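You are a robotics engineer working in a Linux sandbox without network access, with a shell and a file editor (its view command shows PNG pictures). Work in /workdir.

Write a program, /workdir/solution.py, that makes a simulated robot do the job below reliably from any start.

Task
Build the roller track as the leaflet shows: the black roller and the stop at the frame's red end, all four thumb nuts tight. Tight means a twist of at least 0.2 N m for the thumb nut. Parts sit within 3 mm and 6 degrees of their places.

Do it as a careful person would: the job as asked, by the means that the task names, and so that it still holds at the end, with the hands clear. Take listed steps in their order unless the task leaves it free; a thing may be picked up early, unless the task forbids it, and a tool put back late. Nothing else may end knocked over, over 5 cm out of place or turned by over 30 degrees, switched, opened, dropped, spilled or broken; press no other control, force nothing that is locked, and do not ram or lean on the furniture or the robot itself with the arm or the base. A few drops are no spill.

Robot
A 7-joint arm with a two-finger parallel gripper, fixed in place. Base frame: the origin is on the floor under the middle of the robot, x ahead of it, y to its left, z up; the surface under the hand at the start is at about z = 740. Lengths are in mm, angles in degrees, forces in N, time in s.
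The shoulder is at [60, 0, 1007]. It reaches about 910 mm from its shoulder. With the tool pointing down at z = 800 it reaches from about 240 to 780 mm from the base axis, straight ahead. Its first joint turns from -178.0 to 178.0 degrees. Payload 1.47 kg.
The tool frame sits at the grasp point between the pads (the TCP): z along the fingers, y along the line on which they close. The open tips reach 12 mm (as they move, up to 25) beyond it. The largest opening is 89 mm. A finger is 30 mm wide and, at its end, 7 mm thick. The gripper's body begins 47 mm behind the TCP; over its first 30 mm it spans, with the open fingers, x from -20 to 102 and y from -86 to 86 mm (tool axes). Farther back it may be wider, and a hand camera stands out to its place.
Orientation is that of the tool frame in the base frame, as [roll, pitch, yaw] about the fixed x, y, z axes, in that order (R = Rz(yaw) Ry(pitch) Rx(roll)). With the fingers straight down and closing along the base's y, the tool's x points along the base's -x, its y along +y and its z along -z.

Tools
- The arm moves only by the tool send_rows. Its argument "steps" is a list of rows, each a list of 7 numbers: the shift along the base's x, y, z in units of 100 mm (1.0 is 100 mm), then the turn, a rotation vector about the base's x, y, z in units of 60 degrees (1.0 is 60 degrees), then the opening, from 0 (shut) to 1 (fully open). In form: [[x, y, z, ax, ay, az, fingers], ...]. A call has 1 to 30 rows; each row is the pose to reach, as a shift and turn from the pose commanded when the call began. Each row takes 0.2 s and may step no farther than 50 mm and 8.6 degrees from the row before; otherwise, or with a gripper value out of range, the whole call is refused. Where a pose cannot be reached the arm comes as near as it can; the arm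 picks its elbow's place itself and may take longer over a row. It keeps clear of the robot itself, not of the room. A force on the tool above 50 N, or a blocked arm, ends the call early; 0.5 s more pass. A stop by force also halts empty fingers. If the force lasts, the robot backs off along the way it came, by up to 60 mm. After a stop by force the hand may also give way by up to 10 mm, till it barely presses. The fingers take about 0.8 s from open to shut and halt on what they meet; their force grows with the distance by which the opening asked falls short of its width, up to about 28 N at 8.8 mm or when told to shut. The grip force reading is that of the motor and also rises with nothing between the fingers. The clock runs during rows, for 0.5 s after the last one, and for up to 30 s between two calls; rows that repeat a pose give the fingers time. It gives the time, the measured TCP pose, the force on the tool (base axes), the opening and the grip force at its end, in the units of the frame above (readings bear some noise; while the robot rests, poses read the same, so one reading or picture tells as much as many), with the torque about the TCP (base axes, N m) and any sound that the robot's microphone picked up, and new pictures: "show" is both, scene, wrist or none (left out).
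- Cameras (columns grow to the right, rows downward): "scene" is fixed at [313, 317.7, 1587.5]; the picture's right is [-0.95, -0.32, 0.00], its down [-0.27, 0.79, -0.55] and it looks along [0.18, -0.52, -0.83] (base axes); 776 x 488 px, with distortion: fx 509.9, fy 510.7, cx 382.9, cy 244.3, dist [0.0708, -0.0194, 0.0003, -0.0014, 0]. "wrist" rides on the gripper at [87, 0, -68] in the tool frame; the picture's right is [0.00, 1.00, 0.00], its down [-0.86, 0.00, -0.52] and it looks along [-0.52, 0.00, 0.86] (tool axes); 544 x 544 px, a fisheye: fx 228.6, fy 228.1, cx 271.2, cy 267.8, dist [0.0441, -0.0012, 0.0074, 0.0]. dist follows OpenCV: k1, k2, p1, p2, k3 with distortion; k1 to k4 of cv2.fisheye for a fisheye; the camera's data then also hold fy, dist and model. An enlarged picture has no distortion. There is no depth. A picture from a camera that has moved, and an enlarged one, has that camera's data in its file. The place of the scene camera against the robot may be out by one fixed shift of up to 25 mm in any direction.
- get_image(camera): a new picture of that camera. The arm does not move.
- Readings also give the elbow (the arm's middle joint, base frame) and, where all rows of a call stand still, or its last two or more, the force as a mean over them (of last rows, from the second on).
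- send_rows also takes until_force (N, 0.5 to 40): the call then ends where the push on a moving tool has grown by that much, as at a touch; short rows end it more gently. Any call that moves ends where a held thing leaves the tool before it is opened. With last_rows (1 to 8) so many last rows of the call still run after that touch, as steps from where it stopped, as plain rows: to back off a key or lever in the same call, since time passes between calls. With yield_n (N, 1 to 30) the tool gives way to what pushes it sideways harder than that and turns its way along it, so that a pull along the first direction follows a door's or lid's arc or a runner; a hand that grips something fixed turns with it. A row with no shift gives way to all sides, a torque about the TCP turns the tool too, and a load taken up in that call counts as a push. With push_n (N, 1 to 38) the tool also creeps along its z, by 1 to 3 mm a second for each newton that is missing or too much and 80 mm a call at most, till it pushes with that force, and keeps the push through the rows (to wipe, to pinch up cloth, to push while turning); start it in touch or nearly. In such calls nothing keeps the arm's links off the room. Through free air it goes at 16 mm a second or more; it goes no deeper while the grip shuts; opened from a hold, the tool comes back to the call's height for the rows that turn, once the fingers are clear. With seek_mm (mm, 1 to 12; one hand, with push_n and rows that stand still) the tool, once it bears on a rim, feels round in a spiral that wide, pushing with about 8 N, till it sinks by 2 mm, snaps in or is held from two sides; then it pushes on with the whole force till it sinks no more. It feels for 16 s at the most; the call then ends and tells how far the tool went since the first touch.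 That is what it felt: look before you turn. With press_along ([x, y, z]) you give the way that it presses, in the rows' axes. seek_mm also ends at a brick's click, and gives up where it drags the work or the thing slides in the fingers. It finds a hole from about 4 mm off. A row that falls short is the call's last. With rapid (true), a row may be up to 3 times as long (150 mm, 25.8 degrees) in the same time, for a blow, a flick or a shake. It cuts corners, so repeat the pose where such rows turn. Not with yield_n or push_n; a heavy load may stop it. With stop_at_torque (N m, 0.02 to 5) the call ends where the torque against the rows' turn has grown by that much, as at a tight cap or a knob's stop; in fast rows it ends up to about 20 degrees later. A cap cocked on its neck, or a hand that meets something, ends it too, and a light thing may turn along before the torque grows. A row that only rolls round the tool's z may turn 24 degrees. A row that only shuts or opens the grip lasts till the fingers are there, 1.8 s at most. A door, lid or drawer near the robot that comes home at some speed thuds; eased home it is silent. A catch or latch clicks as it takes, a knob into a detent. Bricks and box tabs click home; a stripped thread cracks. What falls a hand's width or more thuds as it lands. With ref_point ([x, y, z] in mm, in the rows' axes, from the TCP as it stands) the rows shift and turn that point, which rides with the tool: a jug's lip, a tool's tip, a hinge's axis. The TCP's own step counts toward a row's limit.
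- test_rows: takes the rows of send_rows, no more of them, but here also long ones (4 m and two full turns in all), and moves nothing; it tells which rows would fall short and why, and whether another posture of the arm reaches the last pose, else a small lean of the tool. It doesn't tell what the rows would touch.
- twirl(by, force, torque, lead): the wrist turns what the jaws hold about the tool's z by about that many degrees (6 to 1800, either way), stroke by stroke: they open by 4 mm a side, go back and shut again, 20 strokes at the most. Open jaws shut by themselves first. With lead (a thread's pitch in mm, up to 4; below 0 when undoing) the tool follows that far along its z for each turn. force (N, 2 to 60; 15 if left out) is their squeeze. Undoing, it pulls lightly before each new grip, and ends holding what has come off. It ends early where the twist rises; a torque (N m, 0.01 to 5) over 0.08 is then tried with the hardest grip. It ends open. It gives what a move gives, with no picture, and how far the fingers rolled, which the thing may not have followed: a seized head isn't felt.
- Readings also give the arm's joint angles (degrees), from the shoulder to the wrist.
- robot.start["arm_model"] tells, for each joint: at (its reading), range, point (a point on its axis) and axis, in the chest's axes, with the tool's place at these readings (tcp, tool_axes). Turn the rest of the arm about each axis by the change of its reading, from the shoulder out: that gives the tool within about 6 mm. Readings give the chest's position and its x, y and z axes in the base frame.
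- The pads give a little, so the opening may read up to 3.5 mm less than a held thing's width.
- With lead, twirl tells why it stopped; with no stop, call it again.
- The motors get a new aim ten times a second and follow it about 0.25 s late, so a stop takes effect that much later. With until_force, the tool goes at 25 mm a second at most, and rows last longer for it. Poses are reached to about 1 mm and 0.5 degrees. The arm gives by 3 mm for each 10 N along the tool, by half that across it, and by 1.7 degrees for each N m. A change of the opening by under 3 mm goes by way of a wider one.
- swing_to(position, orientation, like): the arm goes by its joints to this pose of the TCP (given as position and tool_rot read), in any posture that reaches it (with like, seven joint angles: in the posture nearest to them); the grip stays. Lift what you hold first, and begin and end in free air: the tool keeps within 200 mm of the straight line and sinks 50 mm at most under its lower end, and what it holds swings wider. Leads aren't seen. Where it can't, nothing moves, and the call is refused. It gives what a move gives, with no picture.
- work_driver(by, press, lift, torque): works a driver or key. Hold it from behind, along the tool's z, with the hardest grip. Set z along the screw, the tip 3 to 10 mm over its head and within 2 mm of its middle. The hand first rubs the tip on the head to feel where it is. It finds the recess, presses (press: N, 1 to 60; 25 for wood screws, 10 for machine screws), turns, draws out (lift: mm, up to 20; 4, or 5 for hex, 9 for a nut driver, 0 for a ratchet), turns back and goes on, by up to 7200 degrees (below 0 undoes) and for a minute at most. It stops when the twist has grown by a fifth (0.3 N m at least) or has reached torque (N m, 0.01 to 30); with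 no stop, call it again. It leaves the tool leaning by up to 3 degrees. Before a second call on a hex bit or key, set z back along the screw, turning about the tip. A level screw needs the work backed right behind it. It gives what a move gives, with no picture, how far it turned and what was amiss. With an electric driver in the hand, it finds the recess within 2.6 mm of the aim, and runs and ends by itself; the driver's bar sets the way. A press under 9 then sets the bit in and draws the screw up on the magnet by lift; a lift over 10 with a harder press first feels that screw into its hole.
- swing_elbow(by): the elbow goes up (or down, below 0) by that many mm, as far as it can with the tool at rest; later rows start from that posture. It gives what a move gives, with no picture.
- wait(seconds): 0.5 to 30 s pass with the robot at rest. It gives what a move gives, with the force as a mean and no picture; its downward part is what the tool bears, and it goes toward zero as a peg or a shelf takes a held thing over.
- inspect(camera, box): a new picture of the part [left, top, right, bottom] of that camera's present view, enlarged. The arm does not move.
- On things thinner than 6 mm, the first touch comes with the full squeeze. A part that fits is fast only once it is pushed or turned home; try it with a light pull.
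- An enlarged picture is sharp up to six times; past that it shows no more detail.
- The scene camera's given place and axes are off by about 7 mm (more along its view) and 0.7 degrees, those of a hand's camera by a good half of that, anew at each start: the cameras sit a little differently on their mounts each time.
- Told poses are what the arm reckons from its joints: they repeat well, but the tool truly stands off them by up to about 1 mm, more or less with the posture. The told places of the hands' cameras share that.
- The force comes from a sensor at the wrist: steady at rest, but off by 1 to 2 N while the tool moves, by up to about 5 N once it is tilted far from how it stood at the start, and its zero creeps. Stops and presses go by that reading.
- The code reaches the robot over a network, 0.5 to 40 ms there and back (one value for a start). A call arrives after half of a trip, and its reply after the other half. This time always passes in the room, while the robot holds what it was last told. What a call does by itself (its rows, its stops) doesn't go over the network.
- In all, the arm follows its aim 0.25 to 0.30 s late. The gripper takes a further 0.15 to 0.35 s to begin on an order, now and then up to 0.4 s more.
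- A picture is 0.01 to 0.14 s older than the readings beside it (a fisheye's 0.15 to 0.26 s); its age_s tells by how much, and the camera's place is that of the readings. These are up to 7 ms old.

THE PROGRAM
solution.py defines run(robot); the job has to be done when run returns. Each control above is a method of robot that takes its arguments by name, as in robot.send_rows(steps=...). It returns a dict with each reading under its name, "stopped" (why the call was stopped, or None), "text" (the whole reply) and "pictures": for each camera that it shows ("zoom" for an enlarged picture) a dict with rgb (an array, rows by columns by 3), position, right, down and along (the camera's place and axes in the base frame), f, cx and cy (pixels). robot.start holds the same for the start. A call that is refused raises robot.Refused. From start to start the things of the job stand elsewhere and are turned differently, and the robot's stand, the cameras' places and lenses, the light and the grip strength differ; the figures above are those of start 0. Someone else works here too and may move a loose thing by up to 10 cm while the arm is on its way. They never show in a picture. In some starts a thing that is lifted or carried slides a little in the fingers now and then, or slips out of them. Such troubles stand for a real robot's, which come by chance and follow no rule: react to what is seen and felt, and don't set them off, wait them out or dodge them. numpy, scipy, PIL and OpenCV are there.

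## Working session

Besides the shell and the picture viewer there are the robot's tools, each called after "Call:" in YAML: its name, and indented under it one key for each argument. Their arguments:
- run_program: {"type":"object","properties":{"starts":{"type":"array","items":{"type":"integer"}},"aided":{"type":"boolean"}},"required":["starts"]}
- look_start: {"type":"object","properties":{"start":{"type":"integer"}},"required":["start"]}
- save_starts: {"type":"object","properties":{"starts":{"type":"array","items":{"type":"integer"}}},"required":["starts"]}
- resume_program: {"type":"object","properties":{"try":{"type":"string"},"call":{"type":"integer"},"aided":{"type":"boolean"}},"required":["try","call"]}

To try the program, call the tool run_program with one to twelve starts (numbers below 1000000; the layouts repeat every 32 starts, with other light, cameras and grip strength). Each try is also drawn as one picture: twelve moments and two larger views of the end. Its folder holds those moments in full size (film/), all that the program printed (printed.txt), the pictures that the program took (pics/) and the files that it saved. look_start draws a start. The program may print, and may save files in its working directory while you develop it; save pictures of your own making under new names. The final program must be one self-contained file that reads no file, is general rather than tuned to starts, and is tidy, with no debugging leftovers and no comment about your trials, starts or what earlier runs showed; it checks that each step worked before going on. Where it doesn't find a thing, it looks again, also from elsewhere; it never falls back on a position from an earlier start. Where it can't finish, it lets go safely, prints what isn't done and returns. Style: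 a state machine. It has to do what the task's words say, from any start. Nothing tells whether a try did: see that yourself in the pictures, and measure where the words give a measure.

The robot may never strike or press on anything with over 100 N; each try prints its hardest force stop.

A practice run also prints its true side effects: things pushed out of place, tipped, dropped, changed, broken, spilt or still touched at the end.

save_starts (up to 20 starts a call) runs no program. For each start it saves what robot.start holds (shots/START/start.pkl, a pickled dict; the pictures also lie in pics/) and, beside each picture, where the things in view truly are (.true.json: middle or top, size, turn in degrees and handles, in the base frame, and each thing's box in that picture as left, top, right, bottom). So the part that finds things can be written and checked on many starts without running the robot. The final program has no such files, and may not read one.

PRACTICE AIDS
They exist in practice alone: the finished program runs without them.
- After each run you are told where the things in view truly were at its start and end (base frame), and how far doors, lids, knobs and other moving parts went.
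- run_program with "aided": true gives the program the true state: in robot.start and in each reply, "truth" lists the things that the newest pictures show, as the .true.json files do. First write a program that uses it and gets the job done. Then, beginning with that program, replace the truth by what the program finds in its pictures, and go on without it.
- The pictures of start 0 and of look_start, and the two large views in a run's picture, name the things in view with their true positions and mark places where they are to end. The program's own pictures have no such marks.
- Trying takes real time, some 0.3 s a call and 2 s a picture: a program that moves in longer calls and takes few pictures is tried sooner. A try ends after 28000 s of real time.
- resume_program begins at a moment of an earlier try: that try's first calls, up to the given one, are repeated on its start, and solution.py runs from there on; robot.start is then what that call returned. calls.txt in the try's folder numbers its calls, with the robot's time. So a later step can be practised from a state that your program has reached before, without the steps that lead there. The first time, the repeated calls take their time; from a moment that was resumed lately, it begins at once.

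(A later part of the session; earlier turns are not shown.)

```bash
cd /workdir && cat src/a_geometry.py src/b_shapes.py src/c_vision.py
```

```text
from dataclasses import dataclass, replace
from functools import lru_cache, reduce
from itertools import islice, product

import cv2
import numpy as np
from scipy.spatial.transform import Rotation

# --------------------------------------------------------------------------------------
# Geometry. A pose is a 4 x 4 matrix in the base frame; lengths in mm, angles in degrees.
# --------------------------------------------------------------------------------------
TABLE_Z = 740.0
SHOULDER = np.array([60.0, 0.0, 1007.0])
UP = np.array([0.0, 0.0, 1.0])
WRIST_LENGTH, WRIST_OFFSET = 246.8, 76.0
FULL_STRETCH, WRIST_RANGE = 645.0, 165.0


def vec(*values):
    return np.array(values, float)


def norm(v):
    return float(np.linalg.norm(v))


def unit(v):
    return v / (np.linalg.norm(v, axis=-1, keepdims=True) + 1e-12)


def wrap(angle):
    return (angle + 180.0) % 360.0 - 180.0


def heading(v):
    return float(np.degrees(np.arctan2(v[1], v[0])))


def toward(angle):
    return vec(np.cos(np.radians(angle)), np.sin(np.radians(angle)), 0)


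def azimuth(point):
    return heading(point - SHOULDER)


def radius(point):
    return norm((point - SHOULDER)[:2])


def turn(rotvec):
    return cv2.Rodrigues(np.radians(np.asarray(rotvec, float)))[0]


def rotvec_of(rot):
    return np.degrees(Rotation.from_matrix(rot).as_rotvec())


def pose(position=(0, 0, 0), rot=None):
    out = np.eye(4)
    out[:3, 3] = position
    if rot is not None:
        out[:3, :3] = rot
    return out


def flat_pose(x, y, z, yaw):
    return pose((x, y, z), turn((0, 0, yaw)))


def screw(six):
    return pose(six[:3], turn(six[3:]))


def inverse(p):
    return pose(-p[:3, :3].T @ p[:3, 3], p[:3, :3].T)


def apply(p, points):
    return np.asarray(points, float) @ p[:3, :3].T + p[:3, 3]


def shifted(p, shift):
    return pose(p[:3, 3] + shift, p[:3, :3])


def place_of(p):
    return p[:3, 3].copy()


def yaw_of(p):
    return heading(p[:3, 0])


def tilt_of(p):
    return float(np.degrees(np.arccos(np.clip(p[2, 2], -1, 1))))


def levelled(p, z=TABLE_Z):
    return flat_pose(*p[:2, 3], z, yaw_of(p))


def gap(a, b):
    """Distance and angle between two poses."""
    return norm(a[:3, 3] - b[:3, 3]), norm(rotvec_of(a[:3, :3] @ b[:3, :3].T))


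def tool_pose(position, yaw, pitch=0.0, roll=0.0):
    """Fingers down, the tool's x along yaw; pitch leans the fingertips toward that x, roll across it."""
    lean = turn((roll, 0, 0)) @ turn((0, -pitch, 0))
    return pose(position, turn((0, 0, yaw)) @ lean @ np.diag([1.0, -1.0, -1.0]))


def tool_angles(tool):
    """The inverse of tool_pose: yaw, pitch and roll."""
    yaw = heading(tool[:3, 1]) + 90
    lean = turn((0, 0, -yaw)) @ tool[:3, :3]
    return wrap(yaw), np.degrees(np.arcsin(lean[0, 2])), -np.degrees(np.arcsin(lean[2, 1]))


def stretch(tool):
    """How far from the shoulder the arm has to reach for a tool pose."""
    wrist = place_of(tool) - WRIST_LENGTH * tool[:3, 2] - SHOULDER
    along = wrist @ tool[:3, 2]
    return float(np.hypot(along, np.sqrt(max(wrist @ wrist - along ** 2, 0)) - WRIST_OFFSET))


def wrist_turn(tool):
    """The last joint's angle, near enough: zero with the camera pointing away from the robot."""
    return wrap(azimuth(place_of(tool) - WRIST_LENGTH * tool[:3, 2]) - tool_angles(tool)[0])


def reachable(tool, margin=0.0):
    return stretch(tool) <= FULL_STRETCH - margin and abs(wrist_turn(tool)) <= WRIST_RANGE - margin


def drawn_in(tool):
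    """The nearest pose toward the robot that the arm reaches."""
    while stretch(tool) > FULL_STRETCH - 1:
        tool = shifted(tool, -2 * toward(azimuth(place_of(tool))))
    return tool


def straight(start, end, step=45.0, angle=7.5):
    """Poses along the straight line from one pose to another."""
    shift, rotvec = place_of(end) - place_of(start), rotvec_of(end[:3, :3] @ start[:3, :3].T)
    count = int(max(1, np.ceil(norm(shift) / step), np.ceil(norm(rotvec) / angle)))
    return [pose(place_of(start) + shift * k / count, turn(rotvec * k / count) @ start[:3, :3])
            for k in range(1, count + 1)]


def curved(start, end):
    """Poses along a curve round the robot that keeps within the arm's reach and the wrist's range."""
    def polar(tool):
        point, (yaw, pitch, roll) = place_of(tool), tool_angles(tool)
        return vec(azimuth(point), radius(point), point[2], wrap(yaw - azimuth(point)), pitch, roll)

    def between(share):
        around, out, z, yaw, pitch, roll = first + share * (last - first)
        return drawn_in(tool_pose(SHOULDER * (1, 1, 0) + out * toward(around) + z * UP, around + yaw, pitch, roll))

    first, last = polar(start), polar(end)
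    for count in range(1, 200):
        poses = [start] + [between(k / count) for k in range(1, count)] + [end]
        if all(gap(a, b)[0] < 47 and gap(a, b)[1] < 7.8 for a, b in zip(poses, poses[1:])):
            break
    return poses[1:]


# --------------------------------------------------------------------------------------
# Shapes of the things, as boxes and cylinders with a colour each.
# --------------------------------------------------------------------------------------
NOTHING, ANYTHING, BLUE, RED, YELLOW, WOOD, PALE, STEEL, GREY, BLACK, BRASS, PAPER, HOLE, TINTED = range(14)
AXES = [np.roll(np.eye(3), -along, 0) for along in range(3)]


class Shape:
    """Casts rays at a thing and lists points on its edges, a step apart where a step is given."""

    def __init__(self):
        self.boxes, self.cylinders = [], []

    def box(self, low, high, colour, step=None, fillet=0.0):
        self.boxes.append((np.minimum(low, high) * 1.0, np.maximum(low, high) * 1.0, colour, step, fillet))
        return self

    def cylinder(self, first, second, size, colour, step=None):
        """From one end's middle to the other's, along an axis."""
        along = int(np.argmax(np.abs(np.subtract(second, first))))
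        ends = np.minimum(first, second) * 1.0, np.maximum(first, second) * 1.0
        self.cylinders.append((*ends, along, size / 2, colour, step))
        return self

    def hole(self, x, y, z, size):
        return self.cylinder((x, y, z - 0.1), (x, y, z + 0.05), size, HOLE, 0.8)

    def joined(self, other, where, edges=False):
        """A copy with another shape added, which stands square to this one."""
        both = Shape()
        both.boxes, both.cylinders = list(self.boxes), list(self.cylinders)
        for low, high, colour, step, fillet in other.boxes:
            both.box(*apply(where, (low, high)), colour, edges and step, fillet)
        for low, high, _, size, colour, step in other.cylinders:
            both.cylinder(*apply(where, (low, high)), 2 * size, colour, edges and step)
        return both

    def cast(self, eye, rays):
        """Depth and colour of the first surface along each unit ray."""
        depth, colour = np.full(len(rays), np.inf), np.full(len(rays), NOTHING)
        rays = np.where(np.abs(rays) < 1e-9, 1e-9, rays)

        def enter(near, far, own):
            hit = (near < far) & (near > 0) & (near < depth)
            depth[hit], colour[hit] = near[hit], own

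        for low, high, own, _, _ in self.boxes:
            first, second = (low - eye) / rays, (high - eye) / rays
            enter(np.minimum(first, second).max(1), np.maximum(first, second).min(1), own)
        for low, high, along, size, own, _ in self.cylinders:
            start, flat = np.delete(eye - low, along), np.delete(rays, along, 1)
            a, b = (flat ** 2).sum(1), flat @ start
            root = np.sqrt(np.maximum(b * b - a * (start @ start - size ** 2), 0))
            first, second = (low - eye)[along] / rays[:, along], (high - eye)[along] / rays[:, along]
            enter(np.maximum((-b - root) / a, np.minimum(first, second)),
                  np.minimum((-b + root) / a, np.maximum(first, second)), own)
        return depth, colour

    def distance(self, points):
        """How far each point is from the surface, negative inside."""
        outside = [np.maximum(low - points, points - high) for low, high, *_ in self.boxes]
        for low, high, along, size, _, _ in self.cylinders:
            aside = np.linalg.norm(np.delete(points - low, along, 1), axis=1) - size
            outside.append(np.column_stack([aside, np.maximum(low - points, points - high)[:, along]]))
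        return np.min([np.linalg.norm(np.maximum(d, 0), axis=1) + np.minimum(d.max(1), 0) for d in outside], 0)

    def edges(self, eye):
        """Columns of point, tangent, direction of the rounded corner, fillet and colour."""
        rows = []
        for low, high, colour, step, fillet in self.boxes:
            for along, a, b in product(range(3 if step else 0), (1, -1), (1, -1)):
                axis, first, second = AXES[along]
                corner, half = a * first + b * second, (high - low)[along] / 2 - 1 - fillet
                if half > 0 and (corner[2] >= 0 or high[2] - low[2] > 1):
                    steps = np.linspace(-half, half, int(2 * half / step) + 3)[1:-1, None]
                    rows.append(((low + high + corner * (high - low)) / 2 + steps * axis, axis, corner, fillet, colour))
        for low, high, along, size, colour, step in self.cylinders:
            if not step:
                continue
            axis, first, second = AXES[along]
            angles = np.linspace(0, 2 * np.pi, max(12, int(2 * np.pi * size / step)), endpoint=False)[:, None]
            spokes = np.cos(angles) * first + np.sin(angles) * second
            ends = [high] if colour == HOLE else [low, high]
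            rows += [(end + size * spokes, np.cross(axis, spokes), 0, 0, colour) for end in ends]
            offset = (eye - low) * (1 - axis)
            share = size / max(norm(offset), size + 0.01)
            for side in (1, -1):
                spoke = share * unit(offset) + side * np.sqrt(1 - share ** 2) * np.cross(axis, unit(offset))
                line = np.linspace(low, high, int(norm(high - low) / step / 2) + 3)[1:-1]
                rows.append((line + size * spoke, axis, 0, 0, colour))
        return [np.concatenate([np.broadcast_to(row[k], row[0].shape if k < 3 else len(row[0])) for row in rows])
                for k in range(5)]


def grid(xs, ys, zs):
    return np.array(list(product(np.atleast_1d(xs), np.atleast_1d(ys), np.atleast_1d(zs))), float)


def finger_reach(width):
    """How far the fingertips stand beyond the TCP at an opening."""
    return float(np.interp(width, (0, 18, 31, 45, 60, 75, 89), (24.6, 25.1, 24.8, 23.5, 21.2, 17.5, 12.2)))


def hand_shape(width):
    """A generous outline of the fingers and the gripper's body, in the tool frame, to mask them in pictures."""
    shape, tip = Shape(), finger_reach(width)
    for side in (1, -1):
        inner = side * (width / 2 - 0.5)
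        shape.box((-16.5, inner, tip - 48), (16.5, inner + side * 9, tip + 1.5), BLACK)
        shape.box((-12, inner, tip - 60), (12, inner + side * 17, tip - 8), BLACK)
        shape.box((-16, inner - side * 0.5, -70), (16, inner + side * 24, tip - 38), BLACK)
        shape.box((-16, side * min(width / 2 - 1, 15), -70), (16, inner + side * 45, tip - 48), BLACK)
    for y in range(-80, 80, 20):
        shape.box((-20, y, -120), (24, y + 20, -45), BLACK)
    return shape


@lru_cache(maxsize=16)
def hand_points(width):
    """Points on the fingers, the gripper's body, the camera and the wrist, in the tool frame."""
    tip, sides = finger_reach(width), vec(1, -1)[:, None]

    def pair(xs, offsets, zs):
        return grid(xs, (sides * (width / 2 + vec(*offsets))).ravel(), zs)

    return np.concatenate([
        pair((-15, -5, 5, 15), (0, 7), tip - vec(0, 7, 14, 28)), pair((-9, 9), (13,), tip - vec(15, 28)),
        pair((-15, 15), (17,), -8), pair((-15, 15), (0, 22), -20), pair((-15, 15), (44,), -47), grid((-20, 10, 40), (-50, 0, 50), (-47, -100)),
        grid((70, 102), (-22, 0, 22), (-47, -70, -95)), grid((-50, 0, 50), (-50, 0, 50), (-150, -200, -250))])


# The frame: origin on the table under its middle, x toward the red end.
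FRAME_TOP = 50.0
SLOT_X = 44.0 * (np.arange(8) - 3.5)
STUDS = grid((-110, 110), (-96, 96), FRAME_TOP)
STUD = Shape().cylinder((0, 0, 0), (0, 0, 15.5), 6, GREY, 0.8)


def frame_shape():
    shape = Shape()
    for side in (1, -1):
        shape.box((-172, 81 * side, 10), (172, 111 * side, FRAME_TOP), BLUE, 4, 0.8)
        shape.box((172, 71 * side, 10), (178, 111 * side, FRAME_TOP), RED, 3, 1.5)
        shape.box((-172, 71 * side, 10), (172, 81 * side, FRAME_TOP), STEEL)
        shape.box((119 * side, -71, 0), (143 * side, 71, 18), BLUE)
    for stud in STUDS:
        shape = shape.joined(STUD, pose(stud), True)
    return shape


def roller_shape(colour):
    """Origin in the middle of the axle, x along it."""
    shape = Shape().cylinder((-64.5, 0, 0), (64.5, 0, 0), 28, colour, 2.5)
    shape.cylinder((-65.5, 0, 0), (65.5, 0, 0), 26, colour)
    for side in (1, -1):
        shape.cylinder((65.5 * side, 0, 0), (68 * side, 0, 0), 23.5, BLACK, 1.5)
        shape.cylinder((68 * side, 0, 0), (79.5 * side, 0, 0), 6, STEEL)
    return shape


def stand_shape(slots, half_width, height):
    """A wooden stand: a board with a slotted wall at both ends of x, whose top looks paler than the rest."""
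    shape = Shape().box((-87, -half_width, 0), (87, half_width, 4), WOOD)
    ends = np.r_[-half_width, np.add.outer(slots, (-4.4, 4.4)).ravel(), half_width].reshape(-1, 2)
    for side in (1, -1):
        shape.box((71 * side, -half_width, 0), (87 * side, half_width, height - 10), WOOD)
        for first, last in ends:
            shape.box((71 * side, first, height - 10), (87 * side, last, height - 0.1), WOOD)
            shape.box((71 * side, first, height - 0.1), (87 * side, last, height), PALE, 5)
    return shape


FRAME = frame_shape()
STEEL_ROLLER, BLACK_ROLLER = roller_shape(STEEL), roller_shape(BLACK)
RACK_Y = 53.0 * np.arange(-3, 4)
RACK, HOLDER = stand_shape(RACK_Y, 172, 30), stand_shape([0], 18, 27)
RACK_PLACES = [pose((0, y, 23)) for y in RACK_Y]
STOP = (Shape().box((-69, -3, 0), (69, 3, 40), RED, 4, 0.5).box((-79.5, -3, 8), (79.5, 3, 22), RED, 1.5, 0.5)
        .box((-66, -6, 38), (66, 6, 54), RED, 2, 3))
STOP_IN_HOLDER = HOLDER.joined(STOP, pose(7 * UP), True)
FULL_RACK = reduce(lambda shape, place: shape.joined(STEEL_ROLLER, place), RACK_PLACES, RACK)
RAIL = (Shape().box((-172, 0, 0), (172, 36.4, 4), YELLOW, 6).box((-172, -2.1, 0), (172, 2.1, 20), YELLOW, 6)
        .hole(-110, 21, 4, 7.2).hole(110, 21, 4, 7.2))
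NUT = (Shape().cylinder((0, 0, 0), (0, 0, 18.7), 13.5, BRASS, 1.5)
       .cylinder((0, 0, 18.7), (0, 0, 30), 26.8, BLACK, 1.5).hole(0, 0, 30, 6))


# Marks for a coarse search: a colour, points on a thing that show it and points round it that don't.
def bar_marks(colour, length, ys, zs, aside, beyond):
    along = np.linspace(-length, length, 11)
    return colour, grid(along, ys, zs), np.concatenate([grid(along[::2], aside, zs), grid((-beyond, beyond), ys, zs)])


def ring(size, z):
    return np.array([size * toward(angle) + z * UP for angle in range(0, 360, 30)])
< truncated lines 365-412 >
...f.width = picture, tool, width
        axes = np.column_stack([picture["right"], picture["down"], picture["along"]])
        self.told = pose(picture["position"], Rotation.from_matrix(axes).as_matrix())
        self.set_mount(mount)
        self.rgb = (picture["rgb"] * (TABLE_COLOUR / table)).astype(np.float32)
        self.scores = {}

    def set_mount(self, mount):
        self.camera, self.free = self.told @ screw(mount), None

    def refer_to(self, where):
        """Takes a thing's own axes for those of the room from now on."""
        self.camera, self.tool = inverse(where) @ self.camera, inverse(where) @ self.tool

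    def project(self, points, camera=None):
        pic = self.picture
        x, y, z = np.moveaxis(apply(inverse(self.camera if camera is None else camera), points), -1, 0)
        off = np.hypot(x, y) + 1e-9
        angle = np.minimum(np.arctan2(off, z), 1.6)
        scale = angle * np.polyval([*pic["dist"][::-1], 1], angle ** 2) / off
        return np.stack([pic["f"] * x * scale + pic["cx"], pic["fy"] * y * scale + pic["cy"]], -1)

    def shows(self, pixels):
        """Whether pixels lie within the lens's circle and clear of the hand."""
        if self.free is None:
            free = np.zeros(self.rgb.shape[:2], np.uint8)
            cv2.circle(free, (int(self.picture["cx"]), int(self.picture["cy"])), len(free) // 2 - 9, 1, -1)
            for low, high, *_ in hand_shape(self.width).boxes:
                outline = self.project(apply(self.tool, grid(*np.linspace(low, high, 5).T)))
                cv2.fillConvexPoly(free, cv2.convexHull(np.round(outline).astype(np.int32)), 0)
            free[:4], free[-4:], free[:, :4], free[:, -4:] = 0, 0, 0, 0
            self.free = free.astype(np.float32)
        return self.sample(self.free, pixels) > 0.9

    def score(self, colour):
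        """How much each pixel looks like a colour, from 0 to 1."""
        if colour not in self.scores:
            smooth = cv2.GaussianBlur(self.rgb, (0, 0), 0.6)
            r, g, b = np.moveaxis(np.log(smooth + 0.03), -1, 0)
            light = smooth.mean(-1)
            glare = 1 + 2.2 * ramp(light, 0.55, 0.95)
            green = ramp(g - r, 0.08, 0.2) * ramp(g - b, 0.0, 0.1)
            warm = ramp(r - g, -0.15, 0.0) * ramp(r - g, 0.9, 0.6) * ramp(r - b, 0.2, 0.45) * ramp(g - b, 1.1, 0.8)
            grey = ramp(np.abs(r - b), 0.6, 0.2) * ramp(light, 0.15, 0.35) * (1 - green)
            self.scores[colour] = {
                NOTHING: lambda: green,
                ANYTHING: lambda: 1 - green,
                BLUE: lambda: ramp(b - np.maximum(r, g), 0.0, 0.2) * ramp(b - r, 0.1, 0.35),
                RED: lambda: ramp(r - g, 0.35, 0.8),
                YELLOW: lambda: ramp((g - b) * glare, 0.45, 0.95) * ramp(r - g, 0.7, 0.45) * ramp(r - g, -0.1, 0.03),
                BRASS: lambda: ramp(g - b, 0.3, 0.6) * ramp(r - g, -0.2, -0.05),
                WOOD: lambda: warm,
                PALE: lambda: warm * ramp(light, 0.25, 0.62),
                PAPER: lambda: ramp(light, 0.35, 0.5) * ramp(np.hypot(r - g, g - b), 0.3, 0.2),
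                GREY: lambda: grey,
                TINTED: lambda: ramp(np.hypot(r - g + 0.09, b - g + 0.07), 0.06, 0.14),
                STEEL: lambda: grey,
                BLACK: lambda: ramp(light, 0.42, 0.24) * ramp(np.hypot(r - g, g - b), 0.33, 0.15),
            }[colour]()
        return self.scores[colour]

    def sample(self, image, pixels):
        spots = np.atleast_3d(pixels[None] if pixels.ndim == 2 else pixels).astype(np.float32)
        values = cv2.remap(image, spots[..., 0], spots[..., 1], cv2.INTER_LINEAR, borderMode=cv2.BORDER_REPLICATE)
        return values[0] if pixels.ndim == 2 else values


def cast(things, eye, targets):
    """Depth and colour of what is seen first from the eye toward each target."""
    rays = unit(targets - eye)
    depth, colour = np.full(len(rays), np.inf), np.full(len(rays), NOTHING)
    for shape, where in things:
        near, own = shape.cast(apply(inverse(where), eye), rays @ where[:3, :3])
        colour = np.where(near < depth, own, colour)
        depth = np.minimum(near, depth)
    return depth, colour


def visible_edges(view, shape, where, others=()):
    """Edge points of a shape (in its own frame) at which its colour ends, their normals in the picture, colours."""
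    eye = place_of(view.camera)
    points, tangents, corners, fillets, colours = shape.edges(apply(inverse(where), eye))
    keep = view.shows(view.project(apply(where, points)))
    if not keep.any():
        return points[keep], np.zeros((0, 2)), colours[keep]
    points, tangents, corners, fillets, colours = (a[keep] for a in (points, tangents, corners, fillets, colours))
    world, along = apply(where, points), tangents @ where[:3, :3].T
    distance = np.linalg.norm(world - eye, axis=1)
    across = np.cross(along, unit(world - eye))
    steep = np.linalg.norm(across, axis=1) > 0.25
    across = unit(across)
    pixel = (distance / 230)[:, None]
    things = [(shape, where), *others]
    probes = np.concatenate([world + across * pixel * k for k in (-2.5, -0.3, 0.3, 2.5)])
    depth, seen = (a.reshape(4, -1) for a in cast(things, eye, probes))
    own = seen == colours
    outward = (own[0] & own[1] & ~own[2] & ~own[3]).astype(int) - (own[3] & own[2] & ~own[1] & ~own[0])
    keep = steep & (outward != 0) & (depth[1:3].min(0) > distance - 5)
    keep &= view.shows(view.project(probes)).reshape(4, -1).all(0) & ((colours != STEEL) | (seen != BLACK).all(0))
    across = across * outward[:, None]
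    local = across @ where[:3, :3]
    rounded = (local * corners).sum(1) > 0.9
    points = points + (fillets * rounded)[:, None] * (local - corners)
    world = apply(where, points)
    here = view.project(world)
    normals = unit(view.project(world + along * 0.1) - here)[:, ::-1] * (1, -1)
    normals *= np.sign((normals * (view.project(world + across * 0.1) - here)).sum(1))[:, None]
    return points[keep], normals[keep], colours[keep]


def find_edges(view, pixels, normals, colours, reach):
    """Searches along each normal for where its colour ends; gives the offsets, NaN where none is seen."""
    offsets = np.arange(-reach - 3, reach + 3.1, 0.5)
    lines = pixels[:, None] + offsets[:, None] * normals[:, None]
    kernel = vec(1, 1, 1, 1, 0.5, 0, -0.5, -1, -1, -1, -1)[None] / 4.5
    drop = np.zeros(lines.shape[:2], np.float32)
    for colour in np.unique(colours):
        by_contrast = colour in (STEEL, HOLE)
        profile = view.sample(view.rgb if by_contrast else view.score(colour), lines[colours == colour])
        step = cv2.filter2D(profile, -1, kernel, borderType=cv2.BORDER_REPLICATE)
        drop[colours == colour] = ramp(np.linalg.norm(step, axis=2), 0.03, 0.15) if by_contrast else step
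    steel = colours == STEEL
    if steel.any():
        tinted = view.sample(view.score(TINTED), lines[steel])
        drop[steel] *= np.roll(cv2.blur(tinted, (5, 1)), -4, 1) * (1 - 0.7 * np.roll(cv2.blur(tinted, (5, 1)), 6, 1))
    best = np.argmax(drop * (np.abs(offsets) <= reach) * (1 - 0.3 * np.abs(offsets) / reach), 1)
    strength, found = drop[np.arange(len(best)), best], offsets[best]
    near = np.arange(-2.5, 2.6, 0.5)
    for _ in range(2):
        rgb = view.sample(view.rgb, pixels[:, None] + (found[:, None] + near)[..., None] * normals[:, None])
        contrast = rgb[:, :2].mean(1) - rgb[:, -2:].mean(1)
        slope = np.maximum(((rgb[:, :-1] - rgb[:, 1:]) * contrast[:, None]).sum(-1), 0) ** 2 + 1e-12
        found = found + (slope * (near[:-1] + 0.25)).sum(1) / slope.sum(1)
    found[steel] -= np.clip(found[steel], -1.5, 0)
    return np.where(strength > 0.25, found, np.nan)


def solve(residuals, start, spread, tolerance):
    """Robust least squares near a start value, with a weak pull toward zero of the given spread."""
    value, pull = np.array(start, float), np.diag(0.25 / np.asarray(spread, float) ** 2)
    base = residuals(value)
    slopes = np.column_stack([(residuals(value + step) - base) / 0.01 for step in 0.01 * np.eye(len(value))])
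    change = np.zeros(len(value))
    for limit in tolerance * vec(4, 2, 1, 1, 1, 1):
        weighted = slopes.T / (1 + ((base + slopes @ change) / limit) ** 2) ** 2
        change = -np.linalg.solve(weighted @ slopes + pull, weighted @ base + pull @ value)
    return value + change


@dataclass
class Pairs:
    points: np.ndarray      # on a shape's edges
    normals: np.ndarray     # of these edges in the picture
    targets: np.ndarray     # the pixels at which the picture shows them
    offsets: np.ndarray     # how far off these are, also for the points that have none (NaN)


def match(view, shape, where, others, reach):
    """Pairs the shape's visible edge points with edges of the picture."""
    points, normals, colours = visible_edges(view, shape, where, others)
    if not len(points):
        return Pairs(points, normals, np.zeros((0, 2)), np.zeros(0))
    pixels = view.project(apply(where, points))
    offsets = find_edges(view, pixels, normals, colours, reach)
    found = np.isfinite(offsets)
    return Pairs(points[found], normals[found], (pixels + offsets[:, None] * normals)[found], offsets)


def misfit(view, where, pairs, camera=None):
    return ((view.project(apply(where, pairs.points), camera) - pairs.targets) * pairs.normals).sum(1)


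@dataclass
class Fit:
    where: np.ndarray
    share: float = 0.0      # of the shape's visible edge points, those that the picture bears out
    support: float = 0.0    # their number, less half of the others


def judged(where, matches, tolerance=1.2):
    agree = np.abs(np.concatenate([pairs.offsets for pairs in matches])) < tolerance
    if len(agree) < 12:
        return Fit(where)
    return Fit(where, float(agree.mean()), float(1.5 * agree.sum() - 0.5 * len(agree)))


ON_TABLE = vec(30, 30, 0.02, 0.005, 0.005, 10)
ANYHOW = vec(20, 20, 12, 6, 10, 10)


def fit(views, shape, guess, spread, others=(), reaches=(12, 6, 3, 2), attitude=np.eye(4)):
    """The pose near a guess at which a shape's edges meet those of one or several pictures.

    The spread tells how far it may shift and turn about the guess's axes, in which it has the given attitude."""
    def moved(six):
        return guess @ screw(six) @ attitude

    def residuals(six):
        return np.concatenate([misfit(view, moved(six), pairs) for view, pairs in zip(views, matches)])

    views, value = np.atleast_1d(views), np.zeros(6)
    for reach in reaches:
        matches = [match(view, shape, moved(value), others, reach) for view in views]
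        if sum(len(pairs.points) for pairs in matches) < 10:
            return Fit(guess @ attitude)
        value = solve(residuals, value, spread, max(0.8, reach / 3))
    return judged(moved(value), [match(view, shape, moved(value), others, 3) for view in views])


def fit_lengthwise(view, shape, guess, spread, others):
    """Tries a long thing all along its own x, where only its ends and holes tell the right place."""
    places = [guess @ pose((x, 0, 0)) for x in sorted(range(-100, 101, 4), key=abs)]
    tries = [judged(where, [match(view, shape, where, others, 4)], 5) for where in places]
    return fit(view, shape, max(tries, key=lambda found: found.support).where, spread, others, (5, 3, 2))


def fit_held(view, shape, guess, play):
    """Fits a part between the pads, where it can only slide along its x and z and pivot about its y."""
    spread = vec(play[0] / 3, 0.3, play[1] / 3, 0.05, play[2] / 3, 0.1)
    best = Fit(guess)
    for x, z, pitch in sorted(grid(*(7 * np.arange(-(most // 7), most // 7 + 1) for most in play)), key=norm):
        attempt = fit(view, shape, guess @ screw((x, 0, z, 0, pitch, 0)), spread, (), (10, 5, 3, 2))
        if abs((inverse(view.tool) @ attempt.where)[1, 3]) < 2:
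            best = max(best, attempt, key=lambda found: found.share)
        if best.share > (0.7 if gap(best.where, guess)[0] < 3 else 0.9):
            break
    unmoved = fit(view, shape, guess, spread * (1, 1, 0.003, 1, 0.003, 1), (), (6, 3, 2))
    return unmoved if unmoved.share > best.share - 0.04 else best


def calibrate(views, frame):
    """The hand camera's offset on its mount and the frame's pose, from several views of the frame."""
    def moved(nine):
        return frame @ flat_pose(*nine[6:8], 0, nine[8])

    def residuals(nine):
        return np.concatenate([misfit(view, moved(nine), pairs, view.told @ screw(nine[:6]))
                               for view, pairs in zip(views, matches)])

    value = np.zeros(9)
    for reach in (20, 12, 6, 3, 2, 2):
        for view in views:
            view.set_mount(value[:6])
        matches = [match(view, FRAME, moved(value), (), reach) for view in views]
        value = solve(residuals, value, (4, 4, 6, 0.6, 0.6, 0.6, 20, 20, 5), max(0.8, reach / 3))
    return value[:6], judged(moved(value), matches)


def search(view, marks, centre, span, yaws, known=(), lift=0.0):
    """Flat poses near a point at which marks inside a thing show its colour and marks round it don't; best first.

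    Where the hand or a known thing hides the view, or accounts for the colour, the picture tells nothing."""
    colour, inside, outside = marks
    points, cell, eye = np.concatenate([inside, outside]), 4.0, place_of(view.camera)
    weights = np.r_[np.full(len(inside), 1 / len(inside)), np.full(len(outside), -1 / len(outside))]
    half, margin = int(span / cell), int(np.hypot(points[:, 0], points[:, 1]).max() / cell) + 1
    axis, size = cell * np.arange(-half - margin, half + margin + 1), 2 * half + 1
    maps = {}
    for z in np.unique(points[:, 2]):
        plane = np.dstack(np.broadcast_arrays(centre[0] + axis[:, None], centre[1] + axis, TABLE_Z + lift + z))
        pixels = view.project(plane)
        values = view.sample(view.score(colour), pixels)
        likely = values > 0.3
        depth, expected = cast(known, eye, plane[likely])
        hidden = depth < (np.inf if colour == ANYTHING else np.linalg.norm(plane[likely] - eye, axis=1))
        values[likely] = np.where(hidden | (expected == colour) | (expected == PAPER), 0.3, values[likely])
        maps[z] = np.where(view.shows(pixels), values, np.float32(0.3))
    scores = np.zeros((len(yaws), size, size), np.float32)
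    for score, yaw in zip(scores, yaws):
        cells = np.round(points @ turn((0, 0, yaw))[:2].T / cell).astype(int) + margin
        for (i, j), z, weight in zip(cells, points[:, 2], weights):
            score += np.float32(weight) * maps[z][i:i + size, j:j + size]
    best, found = scores.max(0), []
    while len(found) < 8 and best.max() > 0.25:
        i, j = np.unravel_index(np.argmax(best), best.shape)
        x, y = centre[0] + axis[margin + i], centre[1] + axis[margin + j]
        found.append((flat_pose(x, y, TABLE_Z + lift, yaws[np.argmax(scores[:, i, j])]), float(best[i, j])))
        best[max(i - 5, 0):i + 6, max(j - 5, 0):j + 6] = 0
    return found
```

```bash
cd /workdir && tail -22 src/b_shapes.py; head -32 src/c_vision.py; cat src/d_parts.py src/e_arm.py
```

```text
# Marks for a coarse search: a colour, points on a thing that show it and points round it that don't.
def bar_marks(colour, length, ys, zs, aside, beyond):
    along = np.linspace(-length, length, 11)
    return colour, grid(along, ys, zs), np.concatenate([grid(along[::2], aside, zs), grid((-beyond, beyond), ys, zs)])


def ring(size, z):
    return np.array([size * toward(angle) + z * UP for angle in range(0, 360, 30)])


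FRAME_MARKS = bar_marks(BLUE, 165, (-104, -88, 88, 104), 50, (-135, -40, 40, 135), 190)
RAIL_MARKS = bar_marks(YELLOW, 166, (-13, 0, 13), 6, (-30, 30), 182)
STOP_MARKS = bar_marks(RED, 62, (-3, 3), 55, (-22, 22), 88)
RACK_MARKS = (WOOD, grid((-79, 79), np.r_[-168, 53 * np.arange(-2.5, 3), 168], 30),
              np.concatenate([grid((-104, 104), (-150, -50, 50, 150), 30), grid((-79, -79, 79, 79), (-186, 186), 30)]))
NUT_MARKS = BLACK, np.concatenate([ring(4, 22), ring(8, 22)]), ring(24, 22)
STEEL_MARKS, BLACK_MARKS = (bar_marks(colour, 56, (-6, 0, 6), 14, (-23, 23), 84) for colour in (STEEL, BLACK))
LEAFLET_MARKS = (PAPER, np.concatenate([grid(np.linspace(-200, 200, 11), z / 2, z) for z in (10, 50)]),
                 np.concatenate([grid(np.linspace(-200, 200, 9), -6, 0), grid((-222, 222), (0, 5, 10), 10),
                                 grid((-222, 222), (20, 25), 50)]))
LEAFLET = Shape().box((-213, 0, 0), (213, 40, 300), PAPER)
LEAFLET_LEAN = screw((0, 0, 0, -26.6, 0, 0))


# --------------------------------------------------------------------------------------
# Pictures: colours, and fitting a shape's edges to what a camera saw.
# --------------------------------------------------------------------------------------
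TABLE_COLOUR = vec(0.40, 0.55, 0.45)


def ramp(values, low, high):
    return np.clip((values - low) / (high - low), 0, 1).astype(np.float32)


def table_colour(rgb):
    """The colour of the green table top in a picture, or None where little of it shows."""
    pixels = rgb[::3, ::3].reshape(-1, 3).astype(float) + 1
    pixels = pixels[(pixels.min(1) > 25) & (pixels.max(1) < 245)]
    tint = np.log(pixels[:, [0, 2]] / pixels[:, [1]])
    green = (tint.sum(1) < -0.25) & (tint[:, 0] < 0.0) & (tint[:, 1] < 0.12) & (tint[:, 1] > -0.65)
    if green.sum() < 600:
        return None
    centre = np.median(tint[green], 0)
    for _ in range(3):
        green = np.linalg.norm(tint - centre, axis=1) < 0.1
        if green.sum() < 300:
            return None
        centre = np.median(tint[green], 0)
    return np.exp(vec(centre[0], 0, centre[1])) * np.percentile(pixels[green, 1], 70)


class View:
    """A picture with its camera. Colours are scaled so that the table has its usual colour."""



# --------------------------------------------------------------------------------------
# The parts: how each is found and held, and where it belongs.
# --------------------------------------------------------------------------------------
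@dataclass(eq=False)
class Kind:
    name: str
    shape: Shape
    marks: tuple
    attitudes: list     # how it can lie on a flat surface, against its marks; the usual ways first
    width: float        # what the fingers close on
    opening: float      # the fingers' gap on the way to the part
    loosened: float     # their gap when they let go of it
    grip_z: float       # height on the part at which the pads bear
    tip_z: float        # height on the part down to which the fingertips go
    offset: float       # how far from its middle it may be held
    play: tuple         # how far it may slide along its x and z and pivot between the pads
    carry_z: float      # height of its origin over the table on the way
    entry: float        # how far over its seat it may first touch the frame
    span: float         # between the two places at which it bears on the frame

    def coincide(self, a, b):
        """Whether two poses are too near each other for two parts of this kind."""
        return self.shape.distance(apply(inverse(a) @ b, [self.grip_z * UP]))[0] < 11.5


HALF_TURN = flat_pose(0, 0, 0, 180)
STEEL_KIND = Kind("steel roller", STEEL_ROLLER, STEEL_MARKS, [pose(14 * UP)],
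                  width=27.5, opening=40, loosened=33, grip_z=0, tip_z=-12, offset=30, play=(21, 14, 28),
                  carry_z=97, entry=12, span=152)
BLACK_KIND = replace(STEEL_KIND, name="black roller", shape=BLACK_ROLLER, marks=BLACK_MARKS)
STOP_KIND = Kind("stop", STOP, STOP_MARKS, [np.eye(4)],
                 width=12, opening=42, loosened=22, grip_z=46, tip_z=31, offset=45, play=(21, 21, 21),
                 carry_z=85, entry=12, span=152)
RAIL_KIND = Kind("rail", RAIL, RAIL_MARKS, [pose((0, -17, 0)), HALF_TURN @ pose((0, -17, 0))],
                 width=4, opening=16, loosened=14, grip_z=14, tip_z=7, offset=45, play=(21, 14, 14),
                 carry_z=105, entry=16, span=220)
NUT_KIND = Kind("thumb nut", NUT, NUT_MARKS,
                [np.eye(4), screw((0, 0, 30, 180, 0, 0))]
                + [flat_pose(0, 0, 0, yaw) @ screw((-24, 0, 13.2, 0, 90, 0)) for yaw in range(0, 360, 45)],
                width=26.5, opening=42, loosened=36, grip_z=24, tip_z=14, offset=0, play=(1, 14, 0.5),
                carry_z=105, entry=6, span=26)
ROLLER_KINDS = STEEL_KIND, BLACK_KIND


@dataclass(eq=False)
class Part:
    kind: Kind
    where: np.ndarray
    slot: int = None        # its place in the rack
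    stray: bool = False     # it fell or was put down somewhere


@dataclass(eq=False)
class Step:
    name: str
    kind: Kind
    seat: np.ndarray    # the part's pose on the frame
    lookout: tuple      # where it waits against its seat while the camera measures both
    done: bool = False


def leaflet_steps(far):
    """The leaflet's steps in their order; far is the sign of the frame's y on the side away from the robot."""
    steps = []
    for k, kind in enumerate([STEEL_KIND] * 6 + [BLACK_KIND, STOP_KIND]):
        seat = flat_pose(SLOT_X[k], 0, 30 if kind is STOP_KIND else 41, 90)
        steps.append(Step(f"{kind.name} in slot {k + 1}", kind, seat, (0, 0, 26)))
    sides = ("far", far), ("near", -far)
    for name, side in sides:
        seat = flat_pose(0, 75 * side, FRAME_TOP, 90 - 90 * side)
        steps.append(Step(f"{name} rail", RAIL_KIND, seat, (0, -55, 55)))
    for (name, side), (end, x) in product(sides, (("red", 110), ("plain", -110))):
        seat, lookout = flat_pose(x, 96 * side, 60, 90 - 90 * far), (0, -30 * (side == far), 30)
        steps.append(Step(f"thumb nut on the {name} rail at the {end} end", NUT_KIND, seat, lookout))
    return steps


# --------------------------------------------------------------------------------------
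# Planning: grips that the arm reaches, ways that keep clear of things.
# --------------------------------------------------------------------------------------
def clearance(points, things):
    """The least distance of points from the table and from things, given as pairs of shape and pose."""
    points = points.reshape(-1, 3)
    return min([points[:, 2].min() - TABLE_Z] + [shape.distance(apply(inverse(where), points)).min() for shape, where in things])


def headroom(tool, width):
    """How far the hand's lowest point is over the table."""
    return clearance(apply(tool, hand_points(width)), ())


def swept(poses, points):
    return np.array([apply(p, points) for p in poses])


def outline(shape):
    """Points spread over a shape, for keeping it clear of others."""
    spans = [(low, high) for low, high, *_ in shape.boxes]
    spans += [(low - size * (1 - AXES[along][0]), high + size * (1 - AXES[along][0])) for low, high, along, size, *_ in shape.cylinders]
    return np.concatenate([grid(*(np.linspace(a, b, int((b - a) / 30) + 2) for a, b in zip(*span))) for span in spans])


def hold_pose(kind, yaw, pitch, offset=0.0, shallower=0.0):
    """The tool in a part's frame: the pads' lowest corner at tip_z, their middle at the offset at height grip_z."""
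    tip_z = kind.tip_z + shallower
    lean, height = np.radians(max(abs(pitch), 0.01)), kind.grip_z - tip_z
    middle = min(height / np.sin(lean), 30) / np.cos(lean) / 2 - height * np.tan(lean)
    side = 1 if pitch >= 0 else -1
    corner = vec(offset, 0, tip_z) - side * middle * toward(yaw)
    return tool_pose(corner, yaw, pitch) @ pose((15 * side, 0, -finger_reach(kind.width)))


@dataclass
class Grip:
    part: Part
    pick: np.ndarray    # the tool's pose at which the fingers close
    up: np.ndarray      # the way along which it comes and goes
    held: np.ndarray    # the part in the tool frame
    turn: float = 0.0   # the part's turn about the vertical against its seat
    rest: np.ndarray = None     # the tool's pose at which to put it down again, where it can't go to its seat yet

    def over(self):
        return drawn_in(shifted(self.pick, 60 * self.up))


def reach_cost(tool, up):
    """What speaks against a pose and the way to it, or infinity where the arm can't get there."""
    poses = tool, shifted(tool, 30 * up)
    spare = FULL_STRETCH - max(stretch(p) for p in poses)
    wrist = WRIST_RANGE - abs(wrist_turn(tool))
    cramped = 250 - radius(place_of(tool) - WRIST_LENGTH * tool[:3, 2])
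    if spare < 3 or wrist < 3 or cramped > 70:
        return np.inf
    return max(18 - spare, 0) + 0.2 * max(40 - wrist, 0) + 0.2 * max(cramped, 0)


def squeeze_cost(part, pick, up, things):
    """What speaks against the room that the open hand has on its way to a part; infinity where there is none."""
    way = [shifted(pick, k * up) for k in (0, 6, 12, 24, 48)]
    room = clearance(swept(way, hand_points(part.kind.opening)), [(part.kind.shape, part.where), *things])
    return 3 * max(6 - room, 0) if room > 0.5 else np.inf


def shun_cost(pick, shunned):
    """Speaks against a grip that is much like one that has failed."""
    return 30 * sum(gap(pick, other)[0] < 12 and gap(pick, other)[1] < 20 for other in shunned)


def seatable(kind, tool, things):
    return clearance(apply(tool, hand_points(kind.loosened)), things)


def holds(part):
    """Ways to hold a part, each with what speaks against it."""
    kind = part.kind
    if kind is NUT_KIND:
        return [(pitch, hold_pose(kind, 0, pitch)) for pitch in range(0, 41, 5)]
    offsets = kind.offset * np.linspace(-1, 1, 7)
    shallow = (0, 8) if part.stray and kind in ROLLER_KINDS else (0,)
    return [(max(pitch, -2 * pitch) + 0.4 * abs(offset) + 4 * less, hold_pose(kind, yaw, pitch, offset, less))
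            for yaw, pitch, offset, less in product((0, 180), range(-40, 41, 5), offsets, shallow)]


def best_grip(part, seat, things, seat_things, shunned):
    """The best grip with which a part can be taken from where it lies and set on its seat, or None."""
    kind, settings, best, least = part.kind, [], None, np.inf
    seat_turns = {NUT_KIND: np.arange(0, 360, 15), RAIL_KIND: (0,)}.get(kind, (0, 180))
    for (cost, hold), angle in product(holds(part), seat_turns):
        tool = seat @ flat_pose(0, 0, 0, angle) @ hold
        settings.append((cost + 0.02 * abs(wrist_turn(tool)) + reach_cost(tool, UP), hold, angle, tool))
    for cost, hold, angle, tool in sorted(settings, key=lambda setting: setting[0]):
        if cost < least and seatable(kind, tool, seat_things) > 0.5:
            for extra, pick, up in takings(part, hold, least - cost, wrist_turn(tool)):
                total = cost + extra + shun_cost(pick, shunned)
                total += squeeze_cost(part, pick, up, things) if total < least else 0
                if total < least:
                    best, least = Grip(part, pick, up, inverse(hold), angle), total
    return best


def tipping_picks(nut, swing, things, shunned):
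    """Grips across a nut's head from which the hand can tip it up by an angle: cost, pose, pads, pitch afterwards."""
    head, picks = apply(nut.where, NUT_KIND.grip_z * UP), []
    headings = range(0, 360, 30) if tilt_of(nut.where) > 165 else [heading(nut.where[:3, 2])]
    for way, pitch in product((1, -1), range(-30, 71, 5)):
        later = pitch + way * swing
        for yaw, x, z in product(headings if -31 < later < 71 else (), (0, -6, 6, -11, 11), (16, 20, 23)):
            pads = pose((-x, 0, -z))
            pick = tool_pose(head, yaw + 90 - 90 * way, pitch) @ pads
            cost = 0.3 * (abs(pitch - 15) + abs(later - 15)) + abs(x) + z + reach_cost(pick, UP)
            if cost < np.inf and headroom(pick, NUT_KIND.width) > 1.5:
                picks.append((cost + shun_cost(pick, shunned) + squeeze_cost(nut, pick, UP, things), pick, pads, later))
    return sorted((option for option in picks if option[0] < np.inf), key=lambda option: option[0])


def tipping_grips(nut, upright, spots, things, shunned=()):
    """Grips with which a fallen nut can be put on a free spot, upright or on its side; the cheapest first."""
    swing, height = tilt_of(nut.where) - 90 * (not upright), NUT_KIND.grip_z if upright else NUT_KIND.width / 2
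    options = []
    for cost, pick, pads, later in tipping_picks(nut, swing, things, shunned):
        short = max(0, 2 - headroom(tool_pose((0, 0, TABLE_Z + height), 0, later) @ pads, NUT_KIND.width))
        for spot, yaw in product(spots if short < (0.5 if upright else 14) else (), range(0, 360, 30)):
            rest = tool_pose((*spot[:2], TABLE_Z + height + short), yaw, later) @ pads
            options.append((cost + short + reach_cost(rest, UP) + 0.02 * sum(gap(rest, pick)), pick, rest))
    for cost, pick, rest in sorted(options, key=lambda option: option[0]):
        held = inverse(pick) @ nut.where
        if cost < np.inf and squeeze_cost(Part(NUT_KIND, rest @ held), rest, UP, things) < 13:
            yield Grip(nut, pick, UP, held, rest=rest)


def righting_grip(nut, spots, things, shunned):
    """A grip that stands a fallen nut up, or else one that lays it so that the next grip can; or None."""
    for grip in tipping_grips(nut, True, spots, things, shunned):
        return grip
    for grip in islice(tipping_grips(nut, False, spots, things, shunned), 40):
        laid = Part(NUT_KIND, grip.rest @ grip.held)
        if next(tipping_grips(laid, True, spots, things), None):
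            return grip
    return None


def takings(part, hold, budget, wrist):
    """Tool poses that take a part with a hold, rolled about its length where need be; the cheapest first."""
    kind, options = part.kind, []
    pivot = pose((0, 0, kind.grip_z))
    if kind is NUT_KIND:
        turns = [(0, azimuth(place_of(part.where)) - yaw_of(part.where) + yaw) for yaw in range(-150, 151, 15)]
    else:
        turns = [(roll, 0) for roll in range(-48, 49, 4) if 2 * abs(roll) < budget and (kind is not RAIL_KIND or abs(roll) < 30)]
    for roll, yaw in turns:
        leaning = part.where @ pivot @ screw((0, 0, 0, roll, 0, yaw)) @ inverse(pivot)
        pick = leaning @ hold
        if kind is RAIL_KIND:
            pick = shifted(pick, max(0, 6 - headroom(pick, kind.opening)) * UP)
        cost = 2 * abs(roll) + 0.01 * abs(wrist_turn(pick) - wrist) + reach_cost(pick, leaning[:3, 2])
        if cost < budget:
            options.append((cost, pick, leaning[:3, 2]))
    return sorted(options, key=lambda option: option[0])


def route(start, end, points, things):
    """A way between two poses in free air, drawn toward the robot as far as things in between call for."""
    def pulled(tool, out):
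        return shifted(tool, min(0, out - radius(place_of(tool))) * toward(azimuth(place_of(tool))))

    ways, widest = [], max(radius(place_of(start)), radius(place_of(end)))
    for out in [widest, *np.arange(widest - 40, 290, -40)]:
        stops = [start, pulled(start, out), pulled(end, out), end]
        way = [p for a, b in zip(stops, stops[1:]) if max(gap(a, b)) > 0.01 for p in curved(a, b)] or [end]
        ways.append((clearance(swept(way, points), things), way))
        if ways[-1][0] > 12:
            break
    return max(ways, key=lambda pair: pair[0])[1]


@dataclass
class Strokes:
    """How the hand turns a nut: about a centre, at a pitch, clockwise from the first yaw to the last."""
    centre: np.ndarray
    pitch: float
    first: float = 0.0
    last: float = 0.0

    def pose(self, yaw):
        """The fingertips stay just over the rail's lip, the pads on the nut's head."""
        return pose((*self.centre[:2], TABLE_Z + 57)) @ hold_pose(NUT_KIND, yaw, self.pitch, 0, 2.5)

    def yaw(self, tool):
        middle = (self.first + self.last) / 2
        return middle + wrap(tool_angles(tool)[0] - middle)


def plan_strokes(stud, things):
    """The longest and most upright strokes that the arm can make about a stud, or None."""
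    options, outward = [], azimuth(stud)
    for pitch in (0, 10, 15, 20, 25, 30, 35, 40):
        run = []
        for yaw in outward + np.arange(150, -151, -5):
            tool = Strokes(stud, pitch).pose(yaw)
            fine = reachable(shifted(tool, 5 * UP), 3) and clearance(apply(tool, hand_points(36)), things) > 8
            run = run[-48:] + [yaw] if fine else []
            if len(run) > 8:
                cost = 1500 / len(run) + 1.5 * pitch + 0.02 * abs(run[0] + run[-1] - 2 * outward)
                options.append((cost, pitch, run[0], run[-1]))
    return Strokes(stud, *min(options)[1:]) if options else None


# --------------------------------------------------------------------------------------
# The arm and its camera.
# --------------------------------------------------------------------------------------
FULL_OPENING = 89.0


class Setback(Exception):
    """A step went otherwise than planned."""


class Arm:
    def __init__(self, robot):
        self.robot = robot
        self.read(robot.start)
        self.aim, self.opening = self.tool, self.width
        self.mount, self.table = np.zeros(6), vec(105, 145, 115)

    def read(self, reply):
        self.reply = reply
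        self.tool = pose(reply["position"], Rotation.from_euler("xyz", reply["tool_rot"], degrees=True).as_matrix())
        self.width, self.winding = reply["width"], max(abs(angle) for angle in reply["joint angles"][0:5:2])
        self.force, self.torque = vec(*reply.get("mean force", reply["contact_force"])), vec(*reply["torque"])

    def send(self, poses, rest=0, **options):
        """Runs through the poses and rests for some rows; False where the robot ended the move early."""
        poses = list(poses) + [poses[-1]] * rest
        while poses:
            rows, last = [], np.zeros(3)
            for goal in poses[:30]:
                rotvec = rotvec_of(goal[:3, :3] @ self.aim[:3, :3].T)
                last = min(rotvec, rotvec - 360 * unit(rotvec), key=lambda v: norm(v - last))
                rows.append([*(goal[:3, 3] - self.aim[:3, 3]) / 100, *last / 60, self.opening / FULL_OPENING])
            self.read(self.robot.send_rows(steps=np.array(rows).tolist(), **options))
            self.aim, poses = goal, poses[30:]
            distance, angle = gap(self.tool, self.aim)
            if self.reply["stopped"]:
                self.aim = self.tool
            if self.reply["stopped"] or distance > 6 or angle > 3:
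                return False
        return True

    def settle(self):
        """In free air the hand stands where it is commanded, but for some friction; giving way shifts the command."""
        distance, angle = gap(self.tool, self.aim)
        self.aim = self.tool if distance > 1.5 or angle > 0.8 else straight(self.aim, self.tool, distance / 1.9 + 1e-6)[0]

    def line(self, goal, step=45.0, **options):
        return self.send(straight(self.aim, goal, step), **options)

    def press(self, goal, force):
        """Goes slowly down to a pose, giving way sideways; True where the push grew to the force on the way."""
        self.line(goal, 2.0, yield_n=2, until_force=force)
        self.aim = self.tool if self.reply["stopped"] else pose((*self.tool[:2, 3], goal[2, 3]), self.tool[:3, :3])
        return bool(self.reply["stopped"]) or self.tool[2, 3] > goal[2, 3] + 2

    def ease_up(self, height):
        """Draws the hand up with a light pull; False where what it holds is fast."""
        self.line(drawn_in(shifted(self.aim, height * UP)), 4.0, yield_n=2, until_force=7)
        self.settle()
        return not self.reply["stopped"]

    def seek(self):
        """Feels round for a hole, in a small spiral under a light push."""
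        self.send([self.aim], rest=1, push_n=8, seek_mm=5, press_along=[0, 0, -1])
        self.aim = self.tool

    def grip(self, opening):
        self.opening = float(np.clip(opening, 0, FULL_OPENING))
        return self.send([self.aim])

    def swing(self, goal):
        """Goes by the joints to a high pose, with the elbow up and the wrist untwisted."""
        orientation = Rotation.from_matrix(goal[:3, :3]).as_euler("xyz", degrees=True)
        like = [azimuth(place_of(goal)), 0, 0, 100, 0, 80, wrist_turn(goal)]
        try:
            self.read(self.robot.swing_to(position=place_of(goal).tolist(), orientation=orientation.tolist(), like=like))
        except self.robot.Refused:
            return self.send(curved(self.aim, goal))
        self.aim = self.tool if self.reply["stopped"] else goal
        return not self.reply["stopped"]

    def look(self):
        picture = self.robot.get_image(camera="wrist")["pictures"]["wrist"]
        table = table_colour(picture["rgb"])
        self.table = self.table if table is None else table
        return View(picture, self.table, self.mount, self.tool, self.width)
```

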